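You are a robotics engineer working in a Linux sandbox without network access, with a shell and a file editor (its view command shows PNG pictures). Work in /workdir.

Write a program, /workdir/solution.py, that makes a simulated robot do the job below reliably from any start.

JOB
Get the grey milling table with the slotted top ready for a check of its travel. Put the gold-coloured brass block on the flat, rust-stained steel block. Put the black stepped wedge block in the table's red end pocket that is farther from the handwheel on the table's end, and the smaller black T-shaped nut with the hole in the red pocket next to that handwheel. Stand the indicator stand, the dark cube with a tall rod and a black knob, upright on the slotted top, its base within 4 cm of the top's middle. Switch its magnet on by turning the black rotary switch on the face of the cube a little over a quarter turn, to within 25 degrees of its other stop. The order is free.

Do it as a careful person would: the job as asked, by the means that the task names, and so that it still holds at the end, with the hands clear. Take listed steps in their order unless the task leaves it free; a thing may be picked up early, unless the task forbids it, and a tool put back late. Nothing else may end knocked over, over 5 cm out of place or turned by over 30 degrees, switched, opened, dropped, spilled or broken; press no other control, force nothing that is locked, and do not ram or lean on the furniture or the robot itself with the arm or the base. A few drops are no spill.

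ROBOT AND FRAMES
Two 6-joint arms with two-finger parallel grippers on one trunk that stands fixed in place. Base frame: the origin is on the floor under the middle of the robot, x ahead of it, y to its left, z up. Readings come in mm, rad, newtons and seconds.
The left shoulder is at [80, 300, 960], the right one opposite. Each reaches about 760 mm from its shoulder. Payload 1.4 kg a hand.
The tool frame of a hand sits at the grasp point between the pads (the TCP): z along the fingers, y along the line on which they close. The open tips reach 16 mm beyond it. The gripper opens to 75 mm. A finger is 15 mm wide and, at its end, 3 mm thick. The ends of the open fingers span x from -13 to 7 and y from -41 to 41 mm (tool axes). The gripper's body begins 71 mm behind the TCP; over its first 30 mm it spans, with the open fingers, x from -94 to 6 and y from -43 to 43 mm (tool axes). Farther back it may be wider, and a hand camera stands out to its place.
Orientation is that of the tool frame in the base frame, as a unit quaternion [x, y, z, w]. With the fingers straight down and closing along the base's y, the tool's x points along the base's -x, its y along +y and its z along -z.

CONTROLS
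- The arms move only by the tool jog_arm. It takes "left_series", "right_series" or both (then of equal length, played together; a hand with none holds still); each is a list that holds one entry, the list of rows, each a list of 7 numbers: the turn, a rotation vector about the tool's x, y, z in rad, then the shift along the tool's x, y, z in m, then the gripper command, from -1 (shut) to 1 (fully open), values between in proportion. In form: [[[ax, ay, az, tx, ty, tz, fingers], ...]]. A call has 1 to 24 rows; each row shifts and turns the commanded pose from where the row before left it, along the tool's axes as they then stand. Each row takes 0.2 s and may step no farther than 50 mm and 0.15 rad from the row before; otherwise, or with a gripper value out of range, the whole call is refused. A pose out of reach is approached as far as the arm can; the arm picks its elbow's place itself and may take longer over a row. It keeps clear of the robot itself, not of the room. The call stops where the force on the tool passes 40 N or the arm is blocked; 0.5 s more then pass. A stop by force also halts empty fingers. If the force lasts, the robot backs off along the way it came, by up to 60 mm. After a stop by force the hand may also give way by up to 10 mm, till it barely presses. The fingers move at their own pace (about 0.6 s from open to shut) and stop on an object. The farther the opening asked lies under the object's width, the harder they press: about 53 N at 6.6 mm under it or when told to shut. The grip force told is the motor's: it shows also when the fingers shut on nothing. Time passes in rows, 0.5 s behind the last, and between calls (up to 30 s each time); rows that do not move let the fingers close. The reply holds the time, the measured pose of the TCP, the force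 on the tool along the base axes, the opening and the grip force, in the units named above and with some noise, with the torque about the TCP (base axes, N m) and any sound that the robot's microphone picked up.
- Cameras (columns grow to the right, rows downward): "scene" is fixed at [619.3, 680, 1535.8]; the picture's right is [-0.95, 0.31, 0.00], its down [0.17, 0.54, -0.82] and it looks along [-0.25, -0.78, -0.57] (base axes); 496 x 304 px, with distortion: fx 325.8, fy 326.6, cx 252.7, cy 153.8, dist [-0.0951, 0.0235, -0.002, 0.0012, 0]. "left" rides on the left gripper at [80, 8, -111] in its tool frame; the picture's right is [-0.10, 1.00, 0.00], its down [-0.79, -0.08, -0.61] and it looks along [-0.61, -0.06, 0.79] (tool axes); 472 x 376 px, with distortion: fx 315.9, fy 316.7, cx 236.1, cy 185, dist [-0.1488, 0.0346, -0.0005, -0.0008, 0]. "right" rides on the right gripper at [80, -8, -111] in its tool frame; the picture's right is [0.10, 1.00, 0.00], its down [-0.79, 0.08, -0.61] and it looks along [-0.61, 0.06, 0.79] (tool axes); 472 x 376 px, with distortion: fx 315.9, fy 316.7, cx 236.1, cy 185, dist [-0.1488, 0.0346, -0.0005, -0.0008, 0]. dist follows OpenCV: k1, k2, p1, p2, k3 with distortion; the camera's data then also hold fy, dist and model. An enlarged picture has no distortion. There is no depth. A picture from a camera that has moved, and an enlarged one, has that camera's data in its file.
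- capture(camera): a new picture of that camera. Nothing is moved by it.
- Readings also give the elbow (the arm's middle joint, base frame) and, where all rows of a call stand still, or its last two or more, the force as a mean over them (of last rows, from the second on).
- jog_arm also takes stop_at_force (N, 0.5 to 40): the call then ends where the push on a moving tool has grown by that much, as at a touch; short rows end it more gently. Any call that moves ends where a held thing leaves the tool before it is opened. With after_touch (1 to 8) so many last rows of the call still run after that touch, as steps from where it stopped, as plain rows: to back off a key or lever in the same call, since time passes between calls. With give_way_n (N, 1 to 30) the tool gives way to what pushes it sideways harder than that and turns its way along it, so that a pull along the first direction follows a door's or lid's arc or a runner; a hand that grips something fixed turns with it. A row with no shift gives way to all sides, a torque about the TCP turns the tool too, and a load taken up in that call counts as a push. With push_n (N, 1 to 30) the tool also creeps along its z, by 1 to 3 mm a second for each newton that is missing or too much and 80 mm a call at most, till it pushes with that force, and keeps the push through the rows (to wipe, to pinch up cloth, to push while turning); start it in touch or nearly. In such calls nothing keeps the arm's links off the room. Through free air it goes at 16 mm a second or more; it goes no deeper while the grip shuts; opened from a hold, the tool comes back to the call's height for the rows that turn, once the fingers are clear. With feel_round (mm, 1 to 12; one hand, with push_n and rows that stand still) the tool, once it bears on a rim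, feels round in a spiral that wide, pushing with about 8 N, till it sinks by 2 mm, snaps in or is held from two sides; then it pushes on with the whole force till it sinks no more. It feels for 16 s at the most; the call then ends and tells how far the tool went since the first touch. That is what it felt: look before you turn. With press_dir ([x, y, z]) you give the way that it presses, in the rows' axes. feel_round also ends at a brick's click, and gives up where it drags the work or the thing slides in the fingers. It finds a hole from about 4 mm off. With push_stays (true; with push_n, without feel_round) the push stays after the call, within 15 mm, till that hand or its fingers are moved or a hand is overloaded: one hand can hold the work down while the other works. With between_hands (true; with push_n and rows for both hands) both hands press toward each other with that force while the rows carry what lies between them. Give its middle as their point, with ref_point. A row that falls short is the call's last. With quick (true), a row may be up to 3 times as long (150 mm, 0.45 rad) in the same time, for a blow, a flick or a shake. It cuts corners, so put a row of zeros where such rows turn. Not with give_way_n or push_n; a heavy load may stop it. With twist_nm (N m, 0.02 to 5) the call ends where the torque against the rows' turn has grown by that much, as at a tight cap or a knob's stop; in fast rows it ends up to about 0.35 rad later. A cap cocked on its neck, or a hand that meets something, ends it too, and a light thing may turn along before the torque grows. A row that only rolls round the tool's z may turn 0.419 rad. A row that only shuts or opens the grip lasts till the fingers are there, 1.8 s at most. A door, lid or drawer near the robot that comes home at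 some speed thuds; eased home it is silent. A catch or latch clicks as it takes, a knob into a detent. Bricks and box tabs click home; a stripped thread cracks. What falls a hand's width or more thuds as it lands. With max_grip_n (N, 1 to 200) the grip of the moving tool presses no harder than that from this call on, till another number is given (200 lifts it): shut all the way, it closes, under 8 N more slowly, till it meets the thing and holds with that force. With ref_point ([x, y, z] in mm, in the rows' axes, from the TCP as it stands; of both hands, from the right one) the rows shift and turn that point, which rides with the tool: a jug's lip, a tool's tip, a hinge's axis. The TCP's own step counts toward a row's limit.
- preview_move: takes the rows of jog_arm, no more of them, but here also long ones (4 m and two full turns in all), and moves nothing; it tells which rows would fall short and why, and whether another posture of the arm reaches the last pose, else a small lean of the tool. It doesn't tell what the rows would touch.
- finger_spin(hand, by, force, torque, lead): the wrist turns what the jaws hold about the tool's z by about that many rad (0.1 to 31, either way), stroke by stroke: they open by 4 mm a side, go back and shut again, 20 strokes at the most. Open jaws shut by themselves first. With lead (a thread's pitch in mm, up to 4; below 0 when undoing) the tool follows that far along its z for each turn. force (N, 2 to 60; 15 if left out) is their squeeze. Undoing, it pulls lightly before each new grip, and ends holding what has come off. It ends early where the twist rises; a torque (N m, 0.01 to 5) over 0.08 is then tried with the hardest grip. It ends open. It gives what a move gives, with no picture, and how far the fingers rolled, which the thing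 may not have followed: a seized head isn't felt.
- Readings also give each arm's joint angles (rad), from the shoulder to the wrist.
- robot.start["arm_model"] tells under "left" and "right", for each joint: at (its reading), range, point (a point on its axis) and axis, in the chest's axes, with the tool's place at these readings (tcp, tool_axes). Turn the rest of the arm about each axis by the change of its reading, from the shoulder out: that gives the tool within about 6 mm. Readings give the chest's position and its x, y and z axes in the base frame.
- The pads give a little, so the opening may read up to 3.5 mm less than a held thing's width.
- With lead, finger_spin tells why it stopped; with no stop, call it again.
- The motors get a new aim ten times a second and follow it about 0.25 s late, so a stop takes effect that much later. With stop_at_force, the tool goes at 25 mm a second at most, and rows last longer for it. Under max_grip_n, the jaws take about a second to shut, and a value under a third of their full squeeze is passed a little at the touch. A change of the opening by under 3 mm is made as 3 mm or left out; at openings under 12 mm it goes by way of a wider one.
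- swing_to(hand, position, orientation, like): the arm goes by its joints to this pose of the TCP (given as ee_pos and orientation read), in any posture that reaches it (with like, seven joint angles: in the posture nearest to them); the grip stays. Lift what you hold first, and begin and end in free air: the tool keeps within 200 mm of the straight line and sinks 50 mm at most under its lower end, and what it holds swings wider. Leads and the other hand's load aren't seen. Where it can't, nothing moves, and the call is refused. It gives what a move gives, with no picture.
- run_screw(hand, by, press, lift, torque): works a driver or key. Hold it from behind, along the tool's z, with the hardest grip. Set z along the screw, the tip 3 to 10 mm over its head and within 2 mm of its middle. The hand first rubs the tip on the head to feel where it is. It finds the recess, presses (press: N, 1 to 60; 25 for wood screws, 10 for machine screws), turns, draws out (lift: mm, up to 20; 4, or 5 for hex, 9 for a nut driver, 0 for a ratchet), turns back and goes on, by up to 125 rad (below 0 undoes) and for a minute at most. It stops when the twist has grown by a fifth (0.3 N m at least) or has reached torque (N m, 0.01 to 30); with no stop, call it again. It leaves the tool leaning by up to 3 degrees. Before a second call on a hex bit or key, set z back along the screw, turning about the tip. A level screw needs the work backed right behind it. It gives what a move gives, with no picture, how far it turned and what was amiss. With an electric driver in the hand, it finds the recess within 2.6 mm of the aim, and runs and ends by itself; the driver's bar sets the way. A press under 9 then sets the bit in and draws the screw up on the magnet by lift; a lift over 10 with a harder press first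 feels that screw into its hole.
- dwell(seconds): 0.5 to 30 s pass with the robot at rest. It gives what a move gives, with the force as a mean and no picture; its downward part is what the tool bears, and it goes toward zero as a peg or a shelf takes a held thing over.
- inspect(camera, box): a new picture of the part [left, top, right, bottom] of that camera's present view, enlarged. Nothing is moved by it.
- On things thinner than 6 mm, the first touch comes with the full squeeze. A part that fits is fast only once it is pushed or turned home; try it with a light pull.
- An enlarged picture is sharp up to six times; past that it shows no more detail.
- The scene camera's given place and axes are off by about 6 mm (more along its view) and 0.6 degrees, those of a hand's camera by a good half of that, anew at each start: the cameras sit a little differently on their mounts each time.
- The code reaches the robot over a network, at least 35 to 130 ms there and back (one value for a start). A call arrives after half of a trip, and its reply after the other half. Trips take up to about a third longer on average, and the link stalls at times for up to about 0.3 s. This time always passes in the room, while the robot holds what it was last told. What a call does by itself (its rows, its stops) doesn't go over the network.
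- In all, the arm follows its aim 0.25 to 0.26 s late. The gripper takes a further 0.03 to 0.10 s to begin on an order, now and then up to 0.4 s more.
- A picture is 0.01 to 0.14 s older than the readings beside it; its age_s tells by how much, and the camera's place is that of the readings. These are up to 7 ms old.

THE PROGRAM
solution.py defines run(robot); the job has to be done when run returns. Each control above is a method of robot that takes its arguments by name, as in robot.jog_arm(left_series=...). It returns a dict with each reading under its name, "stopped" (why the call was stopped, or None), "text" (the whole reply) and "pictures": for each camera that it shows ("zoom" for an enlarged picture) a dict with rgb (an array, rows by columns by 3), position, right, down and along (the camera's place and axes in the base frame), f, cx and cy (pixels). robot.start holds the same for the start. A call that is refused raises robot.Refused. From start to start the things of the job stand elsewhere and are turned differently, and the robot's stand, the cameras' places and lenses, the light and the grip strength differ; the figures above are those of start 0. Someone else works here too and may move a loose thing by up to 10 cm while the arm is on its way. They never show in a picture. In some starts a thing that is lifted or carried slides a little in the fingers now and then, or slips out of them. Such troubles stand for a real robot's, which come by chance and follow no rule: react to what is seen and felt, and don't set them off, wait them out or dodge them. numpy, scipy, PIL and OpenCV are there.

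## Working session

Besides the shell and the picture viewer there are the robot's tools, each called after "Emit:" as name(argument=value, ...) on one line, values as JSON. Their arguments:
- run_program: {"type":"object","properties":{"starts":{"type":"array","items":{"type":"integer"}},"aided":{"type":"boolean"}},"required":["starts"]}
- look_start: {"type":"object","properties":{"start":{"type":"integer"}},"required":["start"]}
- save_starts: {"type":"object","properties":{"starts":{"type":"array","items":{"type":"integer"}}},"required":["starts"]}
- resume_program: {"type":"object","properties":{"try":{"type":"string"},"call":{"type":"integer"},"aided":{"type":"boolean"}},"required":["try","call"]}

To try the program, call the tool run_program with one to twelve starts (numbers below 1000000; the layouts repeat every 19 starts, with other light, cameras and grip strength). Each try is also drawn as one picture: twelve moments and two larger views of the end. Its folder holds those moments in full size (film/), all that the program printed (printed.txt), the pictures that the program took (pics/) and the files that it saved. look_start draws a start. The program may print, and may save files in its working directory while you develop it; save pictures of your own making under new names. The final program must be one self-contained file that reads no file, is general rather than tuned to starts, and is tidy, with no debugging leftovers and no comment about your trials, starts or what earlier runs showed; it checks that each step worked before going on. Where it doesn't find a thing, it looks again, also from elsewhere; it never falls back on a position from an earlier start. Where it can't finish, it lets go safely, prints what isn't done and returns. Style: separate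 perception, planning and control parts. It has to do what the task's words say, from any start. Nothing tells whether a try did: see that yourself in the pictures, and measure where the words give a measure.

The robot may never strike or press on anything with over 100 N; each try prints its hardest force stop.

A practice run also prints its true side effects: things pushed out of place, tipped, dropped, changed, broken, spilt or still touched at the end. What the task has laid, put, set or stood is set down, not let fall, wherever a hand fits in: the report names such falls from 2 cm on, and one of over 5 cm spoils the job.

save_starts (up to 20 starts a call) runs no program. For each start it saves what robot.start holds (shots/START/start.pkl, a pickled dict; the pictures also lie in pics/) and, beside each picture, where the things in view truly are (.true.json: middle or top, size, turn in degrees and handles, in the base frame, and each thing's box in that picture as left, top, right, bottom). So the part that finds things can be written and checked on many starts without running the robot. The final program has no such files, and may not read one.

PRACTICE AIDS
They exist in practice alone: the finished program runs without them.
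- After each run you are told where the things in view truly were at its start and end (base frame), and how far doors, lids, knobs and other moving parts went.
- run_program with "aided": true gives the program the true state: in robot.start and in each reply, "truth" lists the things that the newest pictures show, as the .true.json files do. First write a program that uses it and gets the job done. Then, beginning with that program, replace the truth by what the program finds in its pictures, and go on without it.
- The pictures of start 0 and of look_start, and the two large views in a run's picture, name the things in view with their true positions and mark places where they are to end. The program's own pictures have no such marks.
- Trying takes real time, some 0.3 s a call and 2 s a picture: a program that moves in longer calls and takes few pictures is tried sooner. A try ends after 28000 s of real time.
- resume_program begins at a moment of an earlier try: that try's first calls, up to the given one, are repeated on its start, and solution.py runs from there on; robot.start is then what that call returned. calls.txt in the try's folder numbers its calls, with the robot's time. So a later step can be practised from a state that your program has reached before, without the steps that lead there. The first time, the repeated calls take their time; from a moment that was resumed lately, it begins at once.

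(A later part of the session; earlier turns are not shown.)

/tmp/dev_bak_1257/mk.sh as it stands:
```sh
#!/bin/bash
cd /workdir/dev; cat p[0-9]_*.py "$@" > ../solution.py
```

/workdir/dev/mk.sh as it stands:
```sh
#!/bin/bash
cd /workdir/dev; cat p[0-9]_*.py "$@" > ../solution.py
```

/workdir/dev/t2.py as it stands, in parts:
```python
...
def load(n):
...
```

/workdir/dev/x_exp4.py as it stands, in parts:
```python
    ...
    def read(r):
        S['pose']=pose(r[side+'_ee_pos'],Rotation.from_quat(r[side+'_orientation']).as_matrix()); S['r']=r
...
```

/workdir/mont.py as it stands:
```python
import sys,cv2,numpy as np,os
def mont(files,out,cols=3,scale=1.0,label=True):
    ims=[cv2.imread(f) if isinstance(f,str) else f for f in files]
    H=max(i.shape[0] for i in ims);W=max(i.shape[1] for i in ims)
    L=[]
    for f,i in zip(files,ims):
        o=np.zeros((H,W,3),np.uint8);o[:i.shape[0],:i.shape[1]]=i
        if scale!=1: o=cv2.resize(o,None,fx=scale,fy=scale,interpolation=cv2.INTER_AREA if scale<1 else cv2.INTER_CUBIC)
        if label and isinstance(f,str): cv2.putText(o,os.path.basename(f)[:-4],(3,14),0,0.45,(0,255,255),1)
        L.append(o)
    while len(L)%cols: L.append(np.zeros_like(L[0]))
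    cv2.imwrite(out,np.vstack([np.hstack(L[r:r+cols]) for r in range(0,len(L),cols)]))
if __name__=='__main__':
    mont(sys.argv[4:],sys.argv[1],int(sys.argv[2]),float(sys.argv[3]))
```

```bash
cd /workdir/dev; ./mk.sh x_debug.py; python -c "import ast;ast.parse(open('../solution.py').read())"; cat lg.sh
```

```text
#!/bin/bash
# brief log: ./lg.sh RUN [from]
grep -v -E '^\[[0-9]+ [0-9]+s\] +(l|r) [0-9]+ at|examine|camera OK|mount|== (lower|lift|release|take|set_down)' /workdir/runs/$1/log.txt | sed -E 's/ +/ /g; s/ cam \[[^]]*\] \[[^]]*\]//; s/ sd \[.*//' | cut -c1-170 | tail -n +${2:-1}
```

Emit:
run_program(starts=[114,115,116,117,118,120])

```text
start 114: the program ran to its end; ended at 630 s after 288 calls; force stops 0; side effects: none; picture: runs/023_start114/film.png
truly, at the start (base frame, mm): brass block middle [500.0, -30.0, 990.0], turned -90.0 degrees; steel block middle [430.0, 170.0, 890.0], turned -90.0 degrees; step block middle [500.0, -130.0, 992.0], turned -88.0 degrees; left red pocket top [529.0, 70.0, 961.0], turned -90.0 degrees; T-slot nut middle [500.0, -220.0, 984.0], turned -90.0 degrees; right red pocket top [528.0, -318.0, 961.0], turned -90.0 degrees; magnetic indicator stand middle [550.0, 230.0, 992.0], turned -90.0 degrees; slotted table top top [529.0, -128.0, 977.0], turned -90.0 degrees; magnet switch middle [514.0, 229.0, 906.0], turned to 0.0 degrees (shut 0.0, open 100.0); right wing screw middle [427.0, -166.0, 946.0], turned to 0.0 degrees (shut 0.0, open 180.0); front handwheel middle [361.0, -114.0, 911.0], turned to -1.4 degrees (shut 0.0, open 360.0); front handwheel grip middle [318.0, -84.0, 898.0], turned to -0.3 degrees (shut 0.0, open 360.0); end handwheel middle [528.0, -403.0, 954.0], turned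 to 0.4 degrees (shut 0.0, open 360.0); left wing screw middle [427.0, -75.0, 946.0], turned to 0.0 degrees (shut 0.0, open 180.0); cross slide table middle [507.0, -120.0, 905.0], turned -90.0 degrees; stand arm middle [563.0, 234.0, 985.0], turned to -0.0 degrees (shut 0.0, open 360.0)
truly, at the end (base frame, mm): brass block middle [429.0, 171.0, 912.0], turned 179.0 degrees; steel block middle [430.0, 170.0, 890.0], turned -90.0 degrees; step block middle [481.0, 69.0, 976.0], turned -10.0 degrees; left red pocket top [529.0, 70.0, 961.0], turned -90.0 degrees; T-slot nut middle [532.0, -321.0, 968.0], turned -180.0 degrees; right red pocket top [529.0, -318.0, 961.0], turned -90.0 degrees; magnetic indicator stand middle [530.0, -136.0, 1090.0], turned -91.0 degrees; slotted table top top [529.0, -128.0, 977.0], turned -90.0 degrees; magnet switch middle [494.0, -135.0, 1003.0], turned to 99.6 degrees (shut 0.0, open 100.0); end handwheel middle [528.0, -403.0, 954.0], turned to 0.5 degrees (shut 0.0, open 360.0); end handwheel grip middle [546.0, -447.0, 927.0], turned to -0.0 degrees (shut 0.0, open 360.0); right wing screw middle [427.0, -166.0, 946.0], turned to 0.0 degrees (shut 0.0, open 180.0); front handwheel middle [361.0, -114.0, 911.0], turned to -1.6 degrees (shut 0.0, open 360.0)
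truly, parts that move: magnet switch turns from 0 (shut) to 100 (open) degrees: 0 at the start, 0 to 99.6 on the way, 99.6 at the end; right wing screw turns from 0 (shut) to 180 (open) degrees: 0 at the start, 0 to 0 on the way, 0 at the end; front handwheel turns from 0 (shut) to 360 (open) degrees: -1.4 at the start, -1.6 to -1.4 on the way, -1.6 at the end; front handwheel grip turns from 0 (shut) to 360 (open) degrees: -0.3 at the start, -0.3 to -0.3 on the way, -0.3 at the end; end handwheel turns from 0 (shut) to 360 (open) degrees: 0.4 at the start, 0.4 to 0.5 on the way, 0.5 at the end; left wing screw turns from 0 (shut) to 180 (open) degrees: 0 at the start, 0 to 0 on the way, 0 at the end; stand arm turns from 0 (shut) to 360 (open) degrees: -0 at the start, -0.2 to -0 on the way, -0.2 at the end; slotted table slides from -95 (shut) to 115 (open) mm: -0 at the start, -0 to -0 on the way, -0 at the end
Looking anew: the T-nut is not where it was.
Looking anew: the T-nut is not where it was.
Looking anew: the T-nut is not where it was.
Looking anew: the T-nut is not where it was.
Looking anew: the T-nut is not where it was.

start 115: the program ran to its end; ended at 360 s after 165 calls; force stops 0; side effects: none; picture: runs/023_start115/film.png
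truly, at the start (base frame, mm): brass block middle [550.0, 20.0, 990.0], turned -90.0 degrees; steel block middle [480.0, 220.0, 890.0], turned -90.0 degrees; step block middle [550.0, -80.0, 992.0], turned -88.0 degrees; left red pocket top [579.0, 120.0, 961.0], turned -90.0 degrees; T-slot nut middle [550.0, -170.0, 984.0], turned -90.0 degrees; right red pocket top [578.0, -268.0, 961.0], turned -90.0 degrees; magnetic indicator stand middle [600.0, 280.0, 992.0], turned -90.0 degrees; slotted table top top [579.0, -78.0, 977.0], turned -90.0 degrees; magnet switch middle [564.0, 279.0, 906.0], turned to 0.0 degrees (shut 0.0, open 100.0); stand arm middle [613.0, 284.0, 985.0], turned to -0.0 degrees (shut 0.0, open 360.0); clamp knob middle [602.0, 251.0, 1012.0], turned to 180.0 degrees (shut 0.0, open 180.0); right wing screw middle [477.0, -116.0, 946.0], turned to 0.0 degrees (shut 0.0, open 180.0); front handwheel middle [411.0, -64.0, 911.0], turned to -1.4 degrees (shut 0.0, open 360.0); front handwheel grip middle [368.0, -34.0, 898.0], turned to -0.3 degrees (shut 0.0, open 360.0); end handwheel middle [578.0, -353.0, 954.0], turned to 0.4 degrees (shut 0.0, open 360.0); end handwheel grip middle [596.0, -397.0, 927.0], turned to -0.0 degrees (shut 0.0, open 360.0)
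truly, at the end (base frame, mm): brass block middle [478.0, 223.0, 912.0], turned -165.0 degrees; steel block middle [480.0, 220.0, 890.0], turned -90.0 degrees; step block middle [580.0, 121.0, 976.0], turned -159.0 degrees; left red pocket top [579.0, 120.0, 961.0], turned -90.0 degrees; T-slot nut middle [578.0, -270.0, 968.0], turned 180.0 degrees; right red pocket top [578.0, -268.0, 961.0], turned -90.0 degrees; magnetic indicator stand middle [579.0, -84.0, 1090.0], turned -81.0 degrees; slotted table top top [579.0, -78.0, 977.0], turned -90.0 degrees; magnet switch middle [543.0, -89.0, 1003.0], turned to 99.3 degrees (shut 0.0, open 100.0); end handwheel middle [578.0, -353.0, 954.0], turned to 0.5 degrees (shut 0.0, open 360.0); end handwheel grip middle [596.0, -397.0, 927.0], turned to -0.0 degrees (shut 0.0, open 360.0)
truly, parts that move: magnet switch turns from 0 (shut) to 100 (open) degrees: 0 at the start, 0 to 99.3 on the way, 99.3 at the end; stand arm turns from 0 (shut) to 360 (open) degrees: -0 at the start, -0.1 to -0 on the way, -0.1 at the end; clamp knob turns from 0 (shut) to 180 (open) degrees: 180 at the start, 180 to 180 on the way, 180 at the end; right wing screw turns from 0 (shut) to 180 (open) degrees: 0 at the start, 0 to 0 on the way, 0 at the end; front handwheel turns from 0 (shut) to 360 (open) degrees: -1.4 at the start, -1.5 to -1.4 on the way, -1.5 at the end; front handwheel grip turns from 0 (shut) to 360 (open) degrees: -0.3 at the start, -0.3 to -0.3 on the way, -0.3 at the end; end handwheel turns from 0 (shut) to 360 (open) degrees: 0.4 at the start, 0.4 to 0.5 on the way, 0.5 at the end; end handwheel grip turns from 0 (shut) to 360 (open) degrees: -0 at the start, -0 to -0 on the way, -0 at the end

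start 116: the program ran to its end; ended at 264 s after 131 calls; force stops 0; side effects: none; picture: runs/023_start116/film.png
truly, at the start (base frame, mm): brass block middle [637.0, -167.0, 990.0], turned -28.0 degrees; steel block middle [453.0, 83.0, 890.0], turned 162.0 degrees; step block middle [551.0, -260.0, 992.0], turned -128.0 degrees; left red pocket top [578.0, -81.0, 961.0], turned -90.0 degrees; T-slot nut middle [549.0, -412.0, 984.0], turned 37.0 degrees; right red pocket top [578.0, -469.0, 961.0], turned -90.0 degrees; magnetic indicator stand middle [582.0, 148.0, 992.0], turned -31.0 degrees; slotted table top top [578.0, -278.0, 977.0], turned -90.0 degrees; magnet switch middle [564.0, 117.0, 906.0], turned to 0.0 degrees (shut 0.0, open 100.0); front handwheel grip middle [367.0, -234.0, 898.0], turned to -0.4 degrees (shut 0.0, open 360.0); front handwheel middle [411.0, -264.0, 911.0], turned to -1.6 degrees (shut 0.0, open 360.0); right wing screw middle [477.0, -316.0, 946.0], turned to 0.0 degrees (shut 0.0, open 180.0); cross slide table middle [556.0, -270.0, 905.0], turned -90.0 degrees; saddle middle [578.0, -270.0, 931.0], slid to -0.0 (shut -25.0, open 75.0); slotted table middle [578.0, -287.0, 960.0], slid to -0.0 (shut -95.0, open 115.0); clamp knob middle [608.0, 135.0, 1012.0], turned to 180.0 degrees (shut 0.0, open 180.0)
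truly, at the end (base frame, mm): brass block middle [450.0, 82.0, 912.0], turned 55.0 degrees; steel block middle [453.0, 83.0, 890.0], turned 162.0 degrees; step block middle [577.0, -83.0, 976.0], turned 180.0 degrees; left red pocket top [578.0, -81.0, 961.0], turned -90.0 degrees; T-slot nut middle [582.0, -470.0, 968.0], turned -1.0 degrees; right red pocket top [578.0, -469.0, 961.0], turned -90.0 degrees; magnetic indicator stand middle [580.0, -274.0, 1090.0], turned -109.0 degrees; magnet switch middle [546.0, -261.0, 1003.0], turned to 99.2 degrees (shut 0.0, open 100.0); front handwheel middle [411.0, -264.0, 911.0], turned to -1.7 degrees (shut 0.0, open 360.0); front handwheel grip middle [367.0, -234.0, 898.0], turned to -0.4 degrees (shut 0.0, open 360.0); right wing screw middle [477.0, -316.0, 946.0], turned to 0.0 degrees (shut 0.0, open 180.0); end handwheel middle [578.0, -553.0, 954.0], turned to 0.7 degrees (shut 0.0, open 360.0); clamp knob middle [572.0, -302.0, 1109.0], turned to 180.0 degrees (shut 0.0, open 180.0); end handwheel grip middle [596.0, -597.0, 927.0], turned to 0.1 degrees (shut 0.0, open 360.0); slotted table middle [578.0, -287.0, 960.0], slid to -0.0 (shut -95.0, open 115.0); stand clamp middle [580.0, -274.0, 1109.0], slid to -0.3 (shut -10.0, open 75.0)
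truly, parts that move: magnet switch turns from 0 (shut) to 100 (open) degrees: 0 at the start, 0 to 99.2 on the way, 99.2 at the end; front handwheel grip turns from 0 (shut) to 360 (open) degrees: -0.4 at the start, -0.4 to -0.4 on the way, -0.4 at the end; front handwheel turns from 0 (shut) to 360 (open) degrees: -1.6 at the start, -1.7 to -1.6 on the way, -1.7 at the end; right wing screw turns from 0 (shut) to 180 (open) degrees: 0 at the start, 0 to 0 on the way, 0 at the end; saddle slides from -25 (shut) to 75 (open) mm: -0 at the start, -0 to -0 on the way, -0 at the end; slotted table slides from -95 (shut) to 115 (open) mm: -0 at the start, -0 to -0 on the way, -0 at the end; clamp knob turns from 0 (shut) to 180 (open) degrees: 180 at the start, 180 to 180 on the way, 180 at the end; end handwheel turns from 0 (shut) to 360 (open) degrees: 0.7 at the start, 0.7 to 0.7 on the way, 0.7 at the end

start 117: the program ran to its end; ended at 520 s after 213 calls; force stops 0; side effects: none; picture: runs/023_start117/film.png
truly, at the start (base frame, mm): brass block middle [498.0, 21.0, 990.0], turned 12.0 degrees; steel block middle [429.0, 276.0, 890.0], turned -94.0 degrees; step block middle [504.0, -98.0, 992.0], turned -84.0 degrees; left red pocket top [529.0, 70.0, 961.0], turned -90.0 degrees; T-slot nut middle [456.0, -206.0, 984.0], turned -23.0 degrees; right red pocket top [528.0, -318.0, 961.0], turned -90.0 degrees; magnetic indicator stand middle [563.0, 152.0, 992.0], turned -146.0 degrees; slotted table top top [528.0, -128.0, 977.0], turned -90.0 degrees; magnet switch middle [543.0, 182.0, 906.0], turned to 0.0 degrees (shut 0.0, open 100.0); front handwheel middle [361.0, -114.0, 911.0], turned to -2.2 degrees (shut 0.0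, open 360.0); front handwheel grip middle [318.0, -84.0, 898.0], turned to -0.3 degrees (shut 0.0, open 360.0); end handwheel middle [528.0, -403.0, 954.0], turned to 0.4 degrees (shut 0.0, open 360.0); left wing screw middle [427.0, -75.0, 946.0], turned to 0.0 degrees (shut 0.0, open 180.0); cross slide table middle [507.0, -120.0, 905.0], turned -90.0 degrees; slotted table middle [528.0, -137.0, 960.0], slid to -0.0 (shut -95.0, open 115.0); clamp knob middle [540.0, 134.0, 1012.0], turned to 180.0 degrees (shut 0.0, open 180.0)
truly, at the end (base frame, mm): brass block middle [428.0, 280.0, 912.0], turned 161.0 degrees; steel block middle [429.0, 276.0, 890.0], turned -94.0 degrees; step block middle [531.0, 69.0, 976.0], turned -89.0 degrees; left red pocket top [529.0, 70.0, 961.0], turned -90.0 degrees; T-slot nut middle [530.0, -322.0, 968.0], turned 0.0 degrees; right red pocket top [528.0, -318.0, 961.0], turned -90.0 degrees; magnetic indicator stand middle [527.0, -127.0, 1090.0], turned -135.0 degrees; slotted table top top [528.0, -128.0, 977.0], turned -90.0 degrees; magnet switch middle [501.0, -101.0, 1003.0], turned to 99.4 degrees (shut 0.0, open 100.0); end handwheel middle [528.0, -403.0, 954.0], turned to 0.5 degrees (shut 0.0, open 360.0); end handwheel grip middle [546.0, -447.0, 927.0], turned to -0.0 degrees (shut 0.0, open 360.0); right wing screw middle [427.0, -166.0, 946.0], turned to 0.0 degrees (shut 0.0, open 180.0); front handwheel middle [361.0, -114.0, 911.0], turned to -2.3 degrees (shut 0.0, open 360.0); front handwheel grip middle [318.0, -84.0, 898.0], turned to -0.3 degrees (shut 0.0, open 360.0)
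truly, parts that move: magnet switch turns from 0 (shut) to 100 (open) degrees: 0 at the start, 0 to 99.4 on the way, 99.4 at the end; front handwheel turns from 0 (shut) to 360 (open) degrees: -2.2 at the start, -2.3 to -2.2 on the way, -2.3 at the end; front handwheel grip turns from 0 (shut) to 360 (open) degrees: -0.3 at the start, -0.3 to -0.3 on the way, -0.3 at the end; end handwheel turns from 0 (shut) to 360 (open) degrees: 0.4 at the start, 0.4 to 0.5 on the way, 0.5 at the end; left wing screw turns from 0 (shut) to 180 (open) degrees: 0 at the start, 0 to 0 on the way, 0 at the end; slotted table slides from -95 (shut) to 115 (open) mm: -0 at the start, -0 to -0 on the way, -0 at the end; clamp knob turns from 0 (shut) to 180 (open) degrees: 180 at the start, 180 to 180 on the way, 180 at the end; right wing screw turns from 0 (shut) to 180 (open) degrees: 0 at the start, 0 to 0 on the way, 0 at the end
Looking anew: the wedge block is not where it was.
Looking anew: the wedge block is not where it was.
Looking anew: the wedge block is not where it was.
Looking anew: the wedge block is not where it was.
Looking anew: the wedge block is not where it was.
Looking anew: the wedge block is not where it was.

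start 118: the program ran to its end; ended at 298 s after 144 calls; force stops 0; side effects: none; picture: runs/023_start118/film.png
truly, at the start (base frame, mm): brass block middle [430.0, -104.0, 990.0], turned 86.0 degrees; steel block middle [351.0, 53.0, 890.0], turned -6.0 degrees; step block middle [506.0, -203.0, 992.0], turned 120.0 degrees; left red pocket top [479.0, -31.0, 961.0], turned -90.0 degrees; T-slot nut middle [546.0, -299.0, 984.0], turned 143.0 degrees; right red pocket top [478.0, -419.0, 961.0], turned -90.0 degrees; magnetic indicator stand middle [453.0, 121.0, 992.0], turned -102.0 degrees; slotted table top top [478.0, -228.0, 977.0], turned -90.0 degrees; magnet switch middle [418.0, 128.0, 906.0], turned to 0.0 degrees (shut 0.0, open 100.0); stand clamp middle [453.0, 121.0, 1012.0], slid to -0.0 (shut -10.0, open 75.0); stand arm middle [467.0, 122.0, 985.0], turned to -0.0 degrees (shut 0.0, open 360.0); right wing screw middle [377.0, -266.0, 946.0], turned to -0.0 degrees (shut 0.0, open 180.0); end handwheel middle [478.0, -503.0, 954.0], turned to 0.6 degrees (shut 0.0, open 360.0); clamp knob middle [449.0, 92.0, 1012.0], turned to 180.0 degrees (shut 0.0, open 180.0); front handwheel middle [311.0, -214.0, 911.0], turned to -2.1 degrees (shut 0.0, open 360.0); front handwheel grip middle [268.0, -184.0, 898.0], turned to -0.1 degrees (shut 0.0, open 360.0)
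truly, at the end (base frame, mm): brass block middle [350.0, 54.0, 912.0], turned 99.0 degrees; steel block middle [351.0, 53.0, 890.0], turned -6.0 degrees; step block middle [475.0, -31.0, 976.0], turned 1.0 degrees; left red pocket top [479.0, -31.0, 961.0], turned -90.0 degrees; T-slot nut middle [481.0, -422.0, 968.0], turned 180.0 degrees; right red pocket top [478.0, -419.0, 961.0], turned -90.0 degrees; magnetic indicator stand middle [488.0, -235.0, 1090.0], turned -100.0 degrees; slotted table top top [478.0, -228.0, 977.0], turned -90.0 degrees; magnet switch middle [453.0, -228.0, 1003.0], turned to 99.2 degrees (shut 0.0, open 100.0); end handwheel middle [478.0, -503.0, 954.0], turned to 0.6 degrees (shut 0.0, open 360.0); front handwheel middle [311.0, -214.0, 911.0], turned to -2.2 degrees (shut 0.0, open 360.0); end handwheel grip middle [496.0, -547.0, 927.0], turned to 0.1 degrees (shut 0.0, open 360.0); front handwheel grip middle [268.0, -184.0, 898.0], turned to -0.1 degrees (shut 0.0, open 360.0); clamp knob middle [485.0, -264.0, 1109.0], turned to 180.0 degrees (shut 0.0, open 180.0); slotted table middle [478.0, -237.0, 960.0], slid to -0.0 (shut -95.0, open 115.0); stand clamp middle [488.0, -235.0, 1109.0], slid to -0.3 (shut -10.0, open 75.0)
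truly, parts that move: magnet switch turns from 0 (shut) to 100 (open) degrees: 0 at the start, 0 to 99.2 on the way, 99.2 at the end; stand clamp slides from -10 (shut) to 75 (open) mm: -0 at the start, -0.3 to -0 on the way, -0.3 at the end; stand arm turns from 0 (shut) to 360 (open) degrees: -0 at the start, -0 to -0 on the way, 0 at the end; right wing screw turns from 0 (shut) to 180 (open) degrees: -0 at the start, -0 to -0 on the way, 0 at the end; end handwheel turns from 0 (shut) to 360 (open) degrees: 0.6 at the start, 0.6 to 0.6 on the way, 0.6 at the end; clamp knob turns from 0 (shut) to 180 (open) degrees: 180 at the start, 180 to 180 on the way, 180 at the end; front handwheel turns from 0 (shut) to 360 (open) degrees: -2.1 at the start, -2.2 to -2.1 on the way, -2.2 at the end; front handwheel grip turns from 0 (shut) to 360 (open) degrees: -0.1 at the start, -0.1 to -0.1 on the way, -0.1 at the end
Looking anew: the wedge block is not where it was.
Planning anew: the wedge block has moved.
Planning anew: the wedge block has moved.

start 120: the program ran to its end; ended at 290 s after 126 calls; force stops 0; side effects: none; picture: runs/023_start120/film.png
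truly, at the start (base frame, mm): brass block middle [470.0, 15.0, 990.0], turned -75.0 degrees; steel block middle [452.0, 308.0, 890.0], turned 118.0 degrees; step block middle [504.0, -39.0, 992.0], turned -49.0 degrees; left red pocket top [529.0, 119.0, 961.0], turned -90.0 degrees; T-slot nut middle [563.0, -184.0, 984.0], turned -88.0 degrees; right red pocket top [529.0, -269.0, 961.0], turned -90.0 degrees; magnetic indicator stand middle [541.0, 196.0, 992.0], turned -61.0 degrees; slotted table top top [529.0, -78.0, 977.0], turned -90.0 degrees; end handwheel middle [528.0, -353.0, 954.0], turned to 0.5 degrees (shut 0.0, open 360.0); front handwheel middle [361.0, -64.0, 911.0], turned to -2.8 degrees (shut 0.0, open 360.0); end handwheel grip middle [546.0, -397.0, 927.0], turned to 0.3 degrees (shut 0.0, open 360.0); front handwheel grip middle [318.0, -34.0, 898.0], turned to -0.9 degrees (shut 0.0, open 360.0); stand arm middle [551.0, 206.0, 985.0], turned to -0.0 degrees (shut 0.0, open 360.0); stand clamp middle [541.0, 196.0, 1012.0], slid to -0.0 (shut -10.0, open 75.0); clamp knob middle [557.0, 172.0, 1012.0], turned to 180.0 degrees (shut 0.0, open 180.0); cross slide table middle [507.0, -70.0, 905.0], turned -90.0 degrees
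truly, at the end (base frame, mm): brass block middle [451.0, 310.0, 912.0], turned -137.0 degrees; steel block middle [452.0, 308.0, 890.0], turned 118.0 degrees; step block middle [531.0, 119.0, 976.0], turned 0.0 degrees; left red pocket top [529.0, 119.0, 961.0], turned -90.0 degrees; T-slot nut middle [481.0, -271.0, 968.0], turned -20.0 degrees; right red pocket top [529.0, -269.0, 961.0], turned -90.0 degrees; magnetic indicator stand middle [530.0, -79.0, 1090.0], turned -121.0 degrees; slotted table top top [529.0, -78.0, 977.0], turned -90.0 degrees; magnet switch middle [499.0, -61.0, 1003.0], turned to 100.0 degrees (shut 0.0, open 100.0); end handwheel middle [528.0, -353.0, 954.0], turned to 0.6 degrees (shut 0.0, open 360.0); end handwheel grip middle [546.0, -397.0, 927.0], turned to 0.3 degrees (shut 0.0, open 360.0)
truly, parts that move: end handwheel turns from 0 (shut) to 360 (open) degrees: 0.5 at the start, 0.5 to 0.6 on the way, 0.6 at the end; front handwheel turns from 0 (shut) to 360 (open) degrees: -2.8 at the start, -2.9 to -2.8 on the way, -2.9 at the end; end handwheel grip turns from 0 (shut) to 360 (open) degrees: 0.3 at the start, 0.3 to 0.3 on the way, 0.3 at the end; front handwheel grip turns from 0 (shut) to 360 (open) degrees: -0.9 at the start, -0.9 to -0.9 on the way, -0.9 at the end; stand arm turns from 0 (shut) to 360 (open) degrees: -0 at the start, -0 to -0 on the way, -0 at the end; stand clamp slides from -10 (shut) to 75 (open) mm: -0 at the start, -0.2 to -0 on the way, -0.2 at the end; clamp knob turns from 0 (shut) to 180 (open) degrees: 180 at the start, 180 to 180 on the way, 180 at the end; slotted table slides from -95 (shut) to 115 (open) mm: -0 at the start, -0 to -0 on the way, -0 at the end
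```

```bash
cd /workdir/dev; ./lg.sh 023_start114 | head -70; echo ------; ./lg.sh 023_start117 | head -70
```

```text
[7 34s] table [ 534. -125.1 974.5] -0.0
[22 200s] survey [('indic', (22, 355, -97, -89)), ('steel', (-99, 294, -97, 90)), ('brass', (-29, 95, 0, 91)), ('wedge', (-28, -6, 0, -87)), ('T-nut', (-29, -95, 0, 90))]
[22 207s] plan T-nut right cost 10.3 width 22 low 4 skew 0 tilt 28 head -10 to [ -25.5 -130. 0. ] 60 stop
[22 207s] == calibrate
[26 234s] plan T-nut right cost 10.3 width 22 low 4 skew 0 tilt 28 head -10 to [ -25.5 -130. 0. ] 60 stop
[28 247s] thing T-nut 0.00 (0.28) 62 moved [-1.1 -0. -0.4] [0. 0. 0.] 
[28 247s] FAILURE Failure the T-nut is not where it was
[43 315s] == look_over
[45 327s] survey [('indic', (22, 354, -97, -89)), ('steel', (-99, 294, -97, 90)), ('brass', (-29, 95, 0, 91)), ('wedge', (-28, -6, 0, -87)), ('T-nut', (-56, -149, 14, 92)
[45 330s] plan T-nut right cost 12.1 width 22 low 4 skew 0 tilt 28 head -1 to [ -25.5 -130. 0. ] 60 stop
[47 344s] thing T-nut 0.74 (0.74) 57 moved [-0.1 0.7 -0. ] [ 0. 0. -0.2] 
[49 352s] thing T-nut 0.82 (0.82) 69 moved [ 0.1 0.3 -0. ] [ 0. 0. -0.6] 
[58 376s] load 0.72 52 [-1.1 -0.2 -2.5] 
[63 396s] thing T-nut 0.68 (0.68) 55 moved [ 4. -0.7 0.2] [ 0. 0. -0.5] 
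[63 397s] plan T-nut right cost 7.0 width 18 low 2.5 skew 0 tilt 35 head 55 to [ 0. -196. -16.] -0 goal
[65 411s] thing T-nut 0.46 (0.46) 50 moved [ 0.7 -1. -0.2] [ 0. -0. 0.1] 
[65 411s] FAILURE Failure the T-nut is not where it was
[71 435s] survey [('indic', (22, 355, -97, -89)), ('steel', (-99, 294, -97, 90)), ('brass', (-29, 95, 0, 91)), ('wedge', (-28, -6, 0, -87)), ('T-nut', (-19, -131, 14, 54)
[71 436s] plan T-nut right cost 6.9 width 18 low 2.5 skew 0 tilt 35 head 49 to [ 0. -196. -16.] -0 goal
[73 450s] thing T-nut 0.45 (0.45) 50 moved [ 1.3 -1.5 -0.3] [0. 0. 0.7] 
[73 450s] FAILURE Failure the T-nut is not where it was
[79 472s] survey [('indic', (22, 355, -97, -89)), ('steel', (-99, 294, -97, 90)), ('brass', (-29, 95, 0, 91)), ('wedge', (-28, -6, 0, -87)), ('T-nut', (-19, -131, 14, 51)
[79 473s] plan T-nut right cost 6.9 width 18 low 2.5 skew 0 tilt 35 head 46 to [ 0. -196. -16.] -0 goal
[81 486s] thing T-nut 0.54 (0.54) 52 moved [-2.9 -8.3 -0.4] [0. 0. 3.8] 
[81 486s] FAILURE Failure the T-nut is not where it was
[87 508s] survey [('indic', (22, 355, -97, -89)), ('steel', (-99, 294, -97, 90)), ('brass', (-29, 95, 0, 91)), ('wedge', (-28, -6, 0, -87)), ('T-nut', (-19, -131, 14, 51)
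[87 509s] plan T-nut right cost 6.9 width 18 low 2.5 skew 0 tilt 35 head 46 to [ 0. -196. -16.] -0 goal
[89 523s] thing T-nut 0.55 (0.55) 52 moved [-3.1 -8.2 -0.4] [0. 0. 4.6] 
[92 534s] thing T-nut 0.54 (0.54) 62 moved [-0.7 -4.8 -0.3] [0. 0. 2.6] 
[92 534s] FAILURE Failure the T-nut is not where it was
[108 595s] == look_over
[114 620s] == calibrate
[141 744s] == look_over
[162 875s] camera NO 0.97 35 [0.3 0.4 0.3] [-0.2 -0.2 0.1]
[164 891s] camera NO 0.90 5 [0.4 0.3 0.3] [-0.1 -0.1 0.1]
[166 905s] camera NO 0.00 0 [0. 0. 0.] [0. 0. 0.]
[168 917s] camera NO 0.00 0 [0. 0. 0.] [0. 0. 0.]
[168 920s] survey [('indic', (22, 355, -97, -89)), ('steel', (-99, 294, -97, 90)), ('brass', (-29, 95, 0, 91)), ('wedge', (-28, -6, 0, -87)), ('T-nut', None)]
[168 921s] plan wedge block right cost 8.7 width 17 low 16 skew 0 tilt 48 head -19 to [-48. 192. -16.] -10 goal
[172 945s] thing wedge block 0.88 (0.88) 181 moved [-0.1 0.2 -0.2] [ 0. 0. -0.9] 
[174 952s] thing wedge block 0.89 (0.89) 108 moved [ 0.2 -1.1 -0. ] [0. 0. 0.] 
[184 988s] load 0.92 98 [-0.8 -0.9 0.6] 
[190 1018s] thing wedge block 0.85 (0.85) 139 moved [0.8 0.6 0.3] [0. 0. 0.] 
[190 1019s] plan brass block left cost 5.2 width 25 low 2.5 skew 0 tilt 45 head 37 to [-98.8 294. -77.2] -0 goal
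[195 1050s] thing brass block 0.78 (0.78) 80 moved [-0.3 -0.5 -0.1] [ 0. 0. -0.2] 
[197 1058s] thing brass block 0.81 (0.81) 50 moved [ 2.4 0.5 -0.2] [0. 0. 0.4] 
[205 1089s] load 0.89 63 [-0.2 0.5 -0.1] 
[205 1089s] camera NO 0.02 125 [ 0.2 -0.2 -0.9] [ 0.1 0.2 -0.1]
[205 1090s] thing steel block 0.81 (0.81) 158 moved [-0.2 -0.3 0. ] [0. 0. 0.1] 
[214 1110s] camera NO 0.01 71 [ 0.4 -0.1 -0.4] [ 0.1 0.3 -0. ]
[214 1111s] thing brass block 0.91 (0.91) 85 moved [-0.5 0.2 -0. ] [ 0. 0. -0.8] 
[214 1113s] plan indicator stand left cost 5.3 width 12 low 2.5 skew 0 tilt 85 head -41 to [ 0. -4. 0.] -90 goal
[216 1123s] camera NO 0.84 5 [ 0.4 -0.8 -0.3] [-0.7 0.2 -0.1]
[216 1124s] thing indicator stand 0.87 (0.87) 150 moved [-0.3 -0.4 0. ] [ 0. 0. -0.1] 
[218 1130s] camera NO 0.35 30 [ 0.1 -0.2 -0.1] [-0.1 -0. 0. ]
[218 1130s] thing indicator stand 0.83 (0.83) 237 moved [0. 0.1 0.1] [ 0. 0. -0.1] 
[222 1137s] == heave
[240 1263s] == look_over
[242 1274s] survey [('indic', (2, -11, 0, -90)), ('steel', (-99, 294, -97, 90)), ('brass', (-100, 296, -77, 0)), ('wedge', (-47, 193, -16, -10)), ('T-nut', (-19, -133, 0,
[242 1275s] plan T-nut right cost 5.2 width 11.6 low 8 skew 0 tilt 35 head 54 to [ 0. -196. -16.] -0 goal
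[244 1285s] thing T-nut 0.77 (0.77) 77 moved [ 0.9 -0.4 0.1] [0. 0. 0.] 
[246 1293s] thing T-nut 0.78 (0.78) 93 moved [-0.2 -0.3 -0.1] [0. 0. 0.] 
[253 1314s] load 0.85 53 [0.2 0.2 2. ] 
[260 1336s] thing T-nut 0.84 (0.84) 77 moved [ 1.8 -0.4 0.7] [0. 0. 0.4] 
[260 1336s] == turn_switch
[262 1345s] thing indicator stand 0.75 (0.75) 239 moved [ 1.1 -1. 0.2] [ 0. 0. -1.6] 
[262 1345s] switch -0 [-0.1 -0.4 -0.2] 0.67 truth None
[264 1351s] thing indicator stand 0.71 (0.71) 222 moved [-0.5 -0.1 -0.1] [0. 0. 0.8] 
[264 1351s] switch 3 [0.1 0.2 0.2] 0.67 truth None
[276 1385s] SOUND ['heard: click']
------
[7 36s] table [ 525.7 -126.9 976.4] -0.1
[22 288s] survey [('indic', (34, 277, -97, -146)), ('steel', (-100, 400, -97, 86)), ('brass', (-31, 146, 0, 12)), ('wedge', (-24, 27, 0, -85)), ('T-nut', (-72, -81, 0, 15
[22 289s] plan T-nut right cost 4.8 width 11.6 low 8 skew 0 tilt 28 head -37 to [ 0. -196. -16.] 180 goal
[22 289s] == calibrate
[26 308s] plan T-nut right cost 4.8 width 11.6 low 8 skew 0 tilt 28 head -37 to [ 0. -196. -16.] 180 goal
[28 316s] thing T-nut 0.87 (0.87) 68 moved [-0.6 -0.6 -0. ] [0. 0. 0.2] 
[30 323s] thing T-nut 0.89 (0.89) 85 moved [-0.4 -0.5 -0.1] [0. 0. 0.1] 
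[37 346s] load 0.86 51 [ 0.1 -0. 0.3] 
[42 367s] thing T-nut 0.90 (0.90) 72 moved [ 0.7 -1.3 0.2] [0. 0. 0.1] 
[42 368s] plan wedge block right cost 9.9 width 17 low 16 skew 0 tilt 57 head -21 to [ 0. 192. -16.] -90 goal
[44 379s] thing wedge block 0.11 (0.32) 81 moved [-0.3 -0.1 -0.3] [0. 0. 0.] 
[44 379s] FAILURE Failure the wedge block is not where it was
[58 448s] survey [('indic', (34, 277, -97, -146)), ('steel', (-100, 400, -97, 86)), ('brass', (-31, 146, 0, 12)), ('wedge', (38, 93, 0, -103)), ('T-nut', (1, -197, -16, -
[58 449s] plan wedge block left cost 9.2 width 17 low 16 skew 0 tilt 51 head 20 to [-48. 192. -16.] -170 goal
[58 449s] == calibrate
[63 471s] plan wedge block left cost 9.3 width 17 low 16 skew 0 tilt 54 head 20 to [ 0. 192. -16.] -90 goal
[65 480s] thing wedge block 0.89 (0.89) 93 moved [-0.2 -0.4 -0.1] [0. 0. 0.5] 
[67 490s] thing wedge block 0.50 (0.83) 60 moved [ 0.3 1.3 -0.1] [ 0. 0. -0.4] 
[67 490s] FAILURE Failure the wedge block is not where it was
[75 522s] survey [('indic', (34, 277, -97, -146)), ('steel', (-100, 400, -97, 86)), ('brass', (-31, 146, 0, 12)), ('wedge', (38, 94, 0, -103)), ('T-nut', (1, -197, -16, 1
[75 523s] plan wedge block left cost 9.3 width 17 low 16 skew 0 tilt 54 head 20 to [ 0. 192. -16.] -90 goal
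[78 538s] thing wedge block 0.85 (0.85) 101 moved [-0.2 -0.5 -0.1] [0. 0. 0.4] 
[80 546s] thing wedge block 0.42 (0.85) 67 moved [ 0.4 1.2 -0.1] [ 0. 0. -0.3] 
[80 546s] FAILURE Failure the wedge block is not where it was
[88 575s] survey [('indic', (34, 277, -97, -146)), ('steel', (-100, 400, -97, 86)), ('brass', (-31, 146, 0, 12)), ('wedge', (38, 94, 0, -103)), ('T-nut', (1, -197, -16, 1
[88 576s] plan wedge block left cost 9.3 width 17 low 16 skew 0 tilt 54 head 20 to [ 0. 192. -16.] -90 goal
[91 589s] thing wedge block 0.87 (0.87) 91 moved [-0.1 -0.6 -0.1] [0. 0. 0.5] 
[93 595s] thing wedge block 0.33 (0.82) 64 moved [ 0.4 1.4 -0.1] [ 0. 0. -0.4] 
[93 595s] FAILURE Failure the wedge block is not where it was
[101 617s] survey [('indic', (34, 277, -97, -146)), ('steel', (-100, 400, -97, 86)), ('brass', (-31, 146, 0, 12)), ('wedge', (38, 93, 0, -103)), ('T-nut', (1, -197, -16, 
[101 618s] plan wedge block left cost 9.3 width 17 low 16 skew 0 tilt 54 head 20 to [ 0. 192. -16.] -90 goal
[104 632s] thing wedge block 0.85 (0.85) 99 moved [-0.1 -0.5 -0.1] [0. 0. 0.8] 
[106 639s] thing wedge block 0.46 (0.84) 65 moved [ 0.4 1.6 -0.1] [ 0. 0. -0.6] 
[106 639s] FAILURE Failure the wedge block is not where it was
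[114 665s] survey [('indic', (34, 277, -97, -146)), ('steel', (-99, 400, -97, 86)), ('brass', (-31, 146, 0, 12)), ('wedge', (38, 93, 0, -103)), ('T-nut', (1, -197, -16, -
[114 666s] plan wedge block left cost 9.3 width 17 low 16 skew 0 tilt 54 head 20 to [ 0. 192. -16.] -90 goal
[117 679s] thing wedge block 0.84 (0.84) 98 moved [-0.1 -0.5 -0.1] [0. 0. 0.7] 
[119 686s] thing wedge block 0.47 (0.85) 63 moved [ 0.4 1.5 -0.1] [ 0. 0. -0.5] 
[119 686s] FAILURE Failure the wedge block is not where it was
[127 712s] survey [('indic', (34, 277, -97, -146)), ('steel', (-100, 400, -97, 86)), ('brass', (-31, 146, 0, 12)), ('wedge', (38, 94, 0, -103)), ('T-nut', (1, -197, -16, 
[127 713s] plan wedge block left cost 9.3 width 17 low 16 skew 0 tilt 54 head 20 to [ 0. 192. -16.] -90 goal
[130 730s] thing wedge block 0.83 (0.83) 101 moved [-0.2 -0.7 0. ] [0. 0. 0.2] 
[134 742s] thing wedge block 0.66 (0.88) 71 moved [ 0.4 1.2 -0.2] [0. 0. 0.] 
[143 770s] load 0.53 81 [-0.4 0. 1.5] 
[149 794s] thing wedge block 0.90 (0.90) 109 moved [0.9 1.6 0.6] [0. 0. 0.2] 
[149 795s] plan brass block left cost 5.2 width 25 low 2.5 skew 0 tilt 45 head -45 to [-99.5 400.2 -77.1] 161 goal
[151 806s] thing brass block 0.83 (0.83) 87 moved [-0.2 0. 0.1] [ 0. 0. -0.2] 
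[153 813s] thing brass block 0.74 (0.74) 58 moved [ 0.1 -0. -0.3] [0. 0. 0.1] 
[163 850s] load 0.83 61 [ 0.2 -1. -0. ] 
[163 851s] camera NO 0.00 0 [0. 0. 0.] [0. 0. 0.]
[163 852s] thing steel block 0.78 (0.78) 172 moved [-0.5 1.4 -0. ] [0. 0. 0.] 
[170 872s] camera NO 0.00 0 [0. 0. 0.] [0. 0. 0.]
[170 873s] thing brass block 0.82 (0.82) 85 moved [-0.9 0.4 -0. ] [ 0. 0. -0.3] 
[170 875s] plan indicator stand left cost 5.4 width 12 low 2.5 skew 0 tilt 85 head -39 to [ 0. -4. 0.] -130 goal
[172 886s] camera NO 0.01 1 [ 0. -0.1 -0.1] [-0.2 0.1 0. ]
[172 886s] thing indicator stand 0.82 (0.82) 136 moved [ 0.4 0.4 -0.1] [0. 0. 0.2] 
[174 892s] camera NO 0.75 27 [ 0. -0.2 -0.2] [-0.2 -0. 0. ]
[174 893s] thing indicator stand 0.75 (0.75) 236 moved [-0.5 -0.7 0. ] [0. 0. 0.2] 
[178 900s] == heave
[188 1010s] survey [('indic', (-2, -1, 0, -134)), ('steel', (-99, 400, -97, 86)), ('brass', (-101, 405, -77, 160)), ('wedge', (3, 194, -16, -89)), ('T-nut', (1, -197, -16
[188 1010s] == turn_switch
[191 1027s] thing indicator stand 0.77 (0.77) 192 moved [-0.6 -0.6 -0.5] [ 0. 0. -0.3] 
[191 1028s] switch -1 [0.3 0.3 0.2] 0.79 truth None
[193 1034s] thing indicator stand 0.75 (0.75) 195 moved [-0.3 -0.3 -0.4] [ 0. 0. -0.2] 
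[193 1034s] switch -1 [0.3 0.3 0.2] 0.89 truth None
[202 1061s] SOUND ['heard: click']
[206 1071s] thing indicator stand 0.78 (0.78) 172 moved [-0.4 -0.5 -0.1] [ 0. 0. -0.2] 
[206 1071s] switch 92 [-0. -0. 0.] 0.64 truth None
[213 1104s] survey [('indic', (-2, -1, 0, -135)), ('steel', (-99, 400, -97, 86)), ('brass', (-101, 405, -77, 160)), ('wedge', (3, 194, -16, -89)), ('T-nut', (1, -197, -16
[213 1104s] end
```

```bash
cd /workdir; ls runs/023_start114 | grep -E 'd0(2|4|6|7)' | tr '\n' ' '; python - <<'E'
import cv2,numpy as np,pickle
def raw(r,n): 
    p=pickle.load(open(f'runs/{r}/{n}.pkl','rb'))['pic']['rgb'][...,::-1]; return np.ascontiguousarray(p)
def crop(im,c,h=60,s=3):
    x,y=c; x=min(max(x,h),im.shape[1]-h); y=min(max(y,h),im.shape[0]-h); return cv2.resize(im[y-h:y+h,x-h:x+h],None,fx=s,fy=s,interpolation=cv2.INTER_CUBIC)
def cen(r,n):
    im=cv2.imread(f'runs/{r}/{n}.png'); m=(im==(0,255,0)).all(-1); ys,xs=np.nonzero(m); return int(xs.mean()),int(ys.mean())
rows=[]
for r,ns in (('023_start114',['d047_thing','d049_thing','d065_thing','d081_thing']),('023_start117',['d065_thing','d067_thing','d093_thing','d134_thing'])):
    rows.append(np.hstack([crop(cv2.imread(f'runs/{r}/{n}.png'),cen(r,n),50) for n in ns]))
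    rows.append(np.hstack([crop(raw(r,n),cen(r,n),50) for n in ns]))
cv2.imwrite('v/a.png',np.vstack(rows))
E
```

```text
d024_cam.pkl d024_cam.png d026_cam.pkl d026_cam.png d028_cam.pkl d028_cam.png d028_thing.pkl d028_thing.png d045_cam.pkl d045_cam.png d047_cam.pkl d047_cam.png d047_thing.pkl d047_thing.png d049_cam.pkl d049_cam.png d049_thing.pkl d049_thing.png d063_cam.pkl d063_cam.png d063_thing.pkl d063_thing.png d065_cam.pkl d065_cam.png d065_thing.pkl d065_thing.png d073_cam.pkl d073_cam.png d073_thing.pkl d073_thing.png 
```

View /workdir/v/a.png

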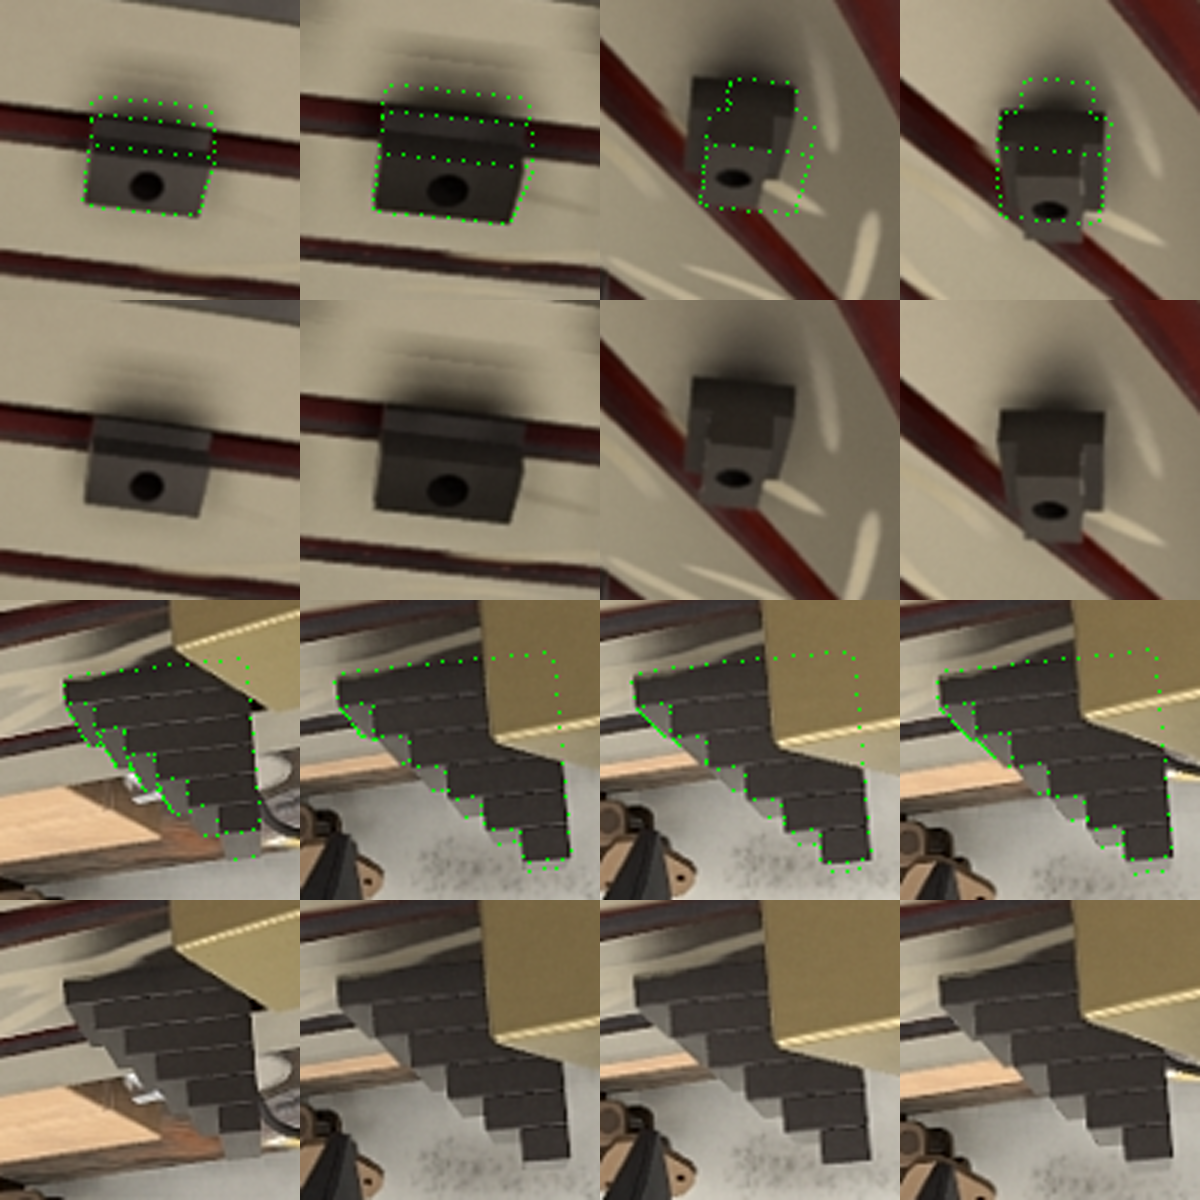

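```bash
cd /workdir/dev; sed -n '/^\[28 /,/^\[45 /p' ../runs/023_start114/log.txt | cut -c1-140; grep 'examine T-nut' ../runs/023_start114/log.txt | tail -n +5 | cut -c1-100 | head -20; cat u35.py; cat lib.py
```

```text
[28 244s]   camera OK 0.91 550 [-0.4  0.3  0. ] [-0.1 -0.2  0.1] sd [1.5 1.7 1.7] [0.3 0.4 0.3]
[28 247s]   thing T-nut 0.00 (0.28) 62 cam [-0.   0.1  0.1] [-0.  0. -0.] moved [-1.1 -0.  -0.4] [0. 0. 0.] 
[28 247s] FAILURE Failure the T-nut is not where it was
[29 257s]     r 22 at [ 188.4 -484.4 1049.4] miss [-0.5 -0.1  0.2] [-0.1 -0.   0.4] trim [0. 0. 0. 0. 0. 0.] open 75.0
[30 261s]   examine indicator stand 0.75 [ 21.7 354.5 -96.9] 
[31 264s]   examine steel block 0.86 [-98.8 294.  -97.2] 
[32 266s]   examine brass block 0.85 [-28.7  94.9  -0. ] 
[33 268s]   examine wedge block 0.82 [-27.8  -5.9  -0.1] 
[34 271s]   examine T-nut 0.16 [-20.7 -99.6  -0. ] 
[41 291s]   examine T-nut 0.44 [-20.  122.7  -0. ] 
[42 294s]   examine T-nut 0.42 [-18.3  24.9  -0. ] 
[43 315s]   examine T-nut 0.43 [-18.4  23.6  14.1] 
[43 315s] == look_over
[44 323s]     r 19 at [ 450.1 -278.3 1052.9] miss [-0.7  1.8 -1.2] [ 0.1 -0.1  0.4] trim [0. 0. 0. 0. 0. 0.] open 75.0
[45 325s]   camera OK 0.93 459 [-0.5  0.  -0.2] [-0.  -0.  -0.1] sd [1.4 1.7 1.9] [0.3 0.3 0.3]
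[43 315s]   examine T-nut 0.43 [-18.4  23.6  14.1] 
[71 435s]   examine T-nut 0.57 [ -18.9 -131.3   14. ] 
[79 472s]   examine T-nut 0.58 [ -18.9 -131.1   14. ] 
[87 508s]   examine T-nut 0.58 [ -18.9 -131.1   14. ] 
[99 560s]   examine T-nut 0.23 [ -21.8 -139.8   14. ] 
[106 577s]   examine T-nut 0.43 [-20.  122.7  -0. ] 
[107 580s]   examine T-nut 0.41 [-18.4  24.8   0. ] 
[108 595s]   examine T-nut 0.44 [-18.2  27.8  14. ] 
[138 712s]   examine T-nut 0.50 [240.7 106.4 -97. ] 
[139 714s]   examine T-nut 0.41 [-144.4  -97.4  -97. ] 
[140 742s]   examine T-nut 0.59 [ 82.7 130.5 -86. ] 
[141 744s]   examine T-nut 0.48 [  82.5 -140.2  -86. ] 
[238 1244s]   examine T-nut 0.59 [-35.3 199.7   0. ] 
[239 1261s]   examine T-nut 0.58 [-39.9 204.   11. ] 
[240 1263s]   examine T-nut 0.47 [33.2 38.4 11. ] 
[288 1424s]   examine T-nut 0.95 [   3.7 -196.2  -16. ] 
from u34 import *
for run,state,names in (('020_start49',[(-21,239,-97,-73),(-99,357,-97,40),(-32,103,0,24),None,None],('d047','d049','d051','d055')),('020_start53',[(62,457,-97,-43),(-44,346,-97,-14),(-26,127,0,96),(26,6,0,62),None],('d044','d046'))):
    sc=scene_at(run,state)
    for n in names:
        d=pickle.load(open(f'../runs/{run}/{n}_thing.pkl','rb')); v=View(d['pic']); v.pose=d['expected']
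        thing=[t for t in sc.things if t.name==d['name_']][0]; thing.frame=d['frame']
        f,s=find_again(sc,v,d['doubt'],thing); c=difference(s.frame,d['frame']); print(run,n,'%.2f'%s.quality,f.counts,c[:3],c[3:]/DEG)
import glob,os,pickle,sys,json
D=os.path.dirname(os.path.abspath(__file__))
for f in sorted(glob.glob(D+'/p[0-9]*_*.py')): exec(compile(open(f).read(),f,'exec'))
sys.path.insert(0,D+'/..')
from mont import mont
np.set_printoptions(precision=2,suppress=True,linewidth=180)
def draw(view,items,scale=1,gain=1.0):
    im=cv2.resize(np.clip(view.rgb[...,::-1]*gain,0,255).astype(np.uint8),None,fx=scale,fy=scale,interpolation=cv2.INTER_CUBIC)
    for k,(shape,frame) in enumerate(items):
        o=outline_of(view,shape,frame,max(0.5,5/scale/view.scale(frame[:3,3])))
        for p in view.project(place(frame,o.points)):
            x,y=((p+0.5)*scale-0.5).round().astype(int)
            if 0<=x<im.shape[1] and 0<=y<im.shape[0]: im[y,x]=[(0,255,0),(255,255,0),(0,255,255),(255,0,255)][k%4]
    return im
def truth(lst): return {t['name']:t for t in lst}
```

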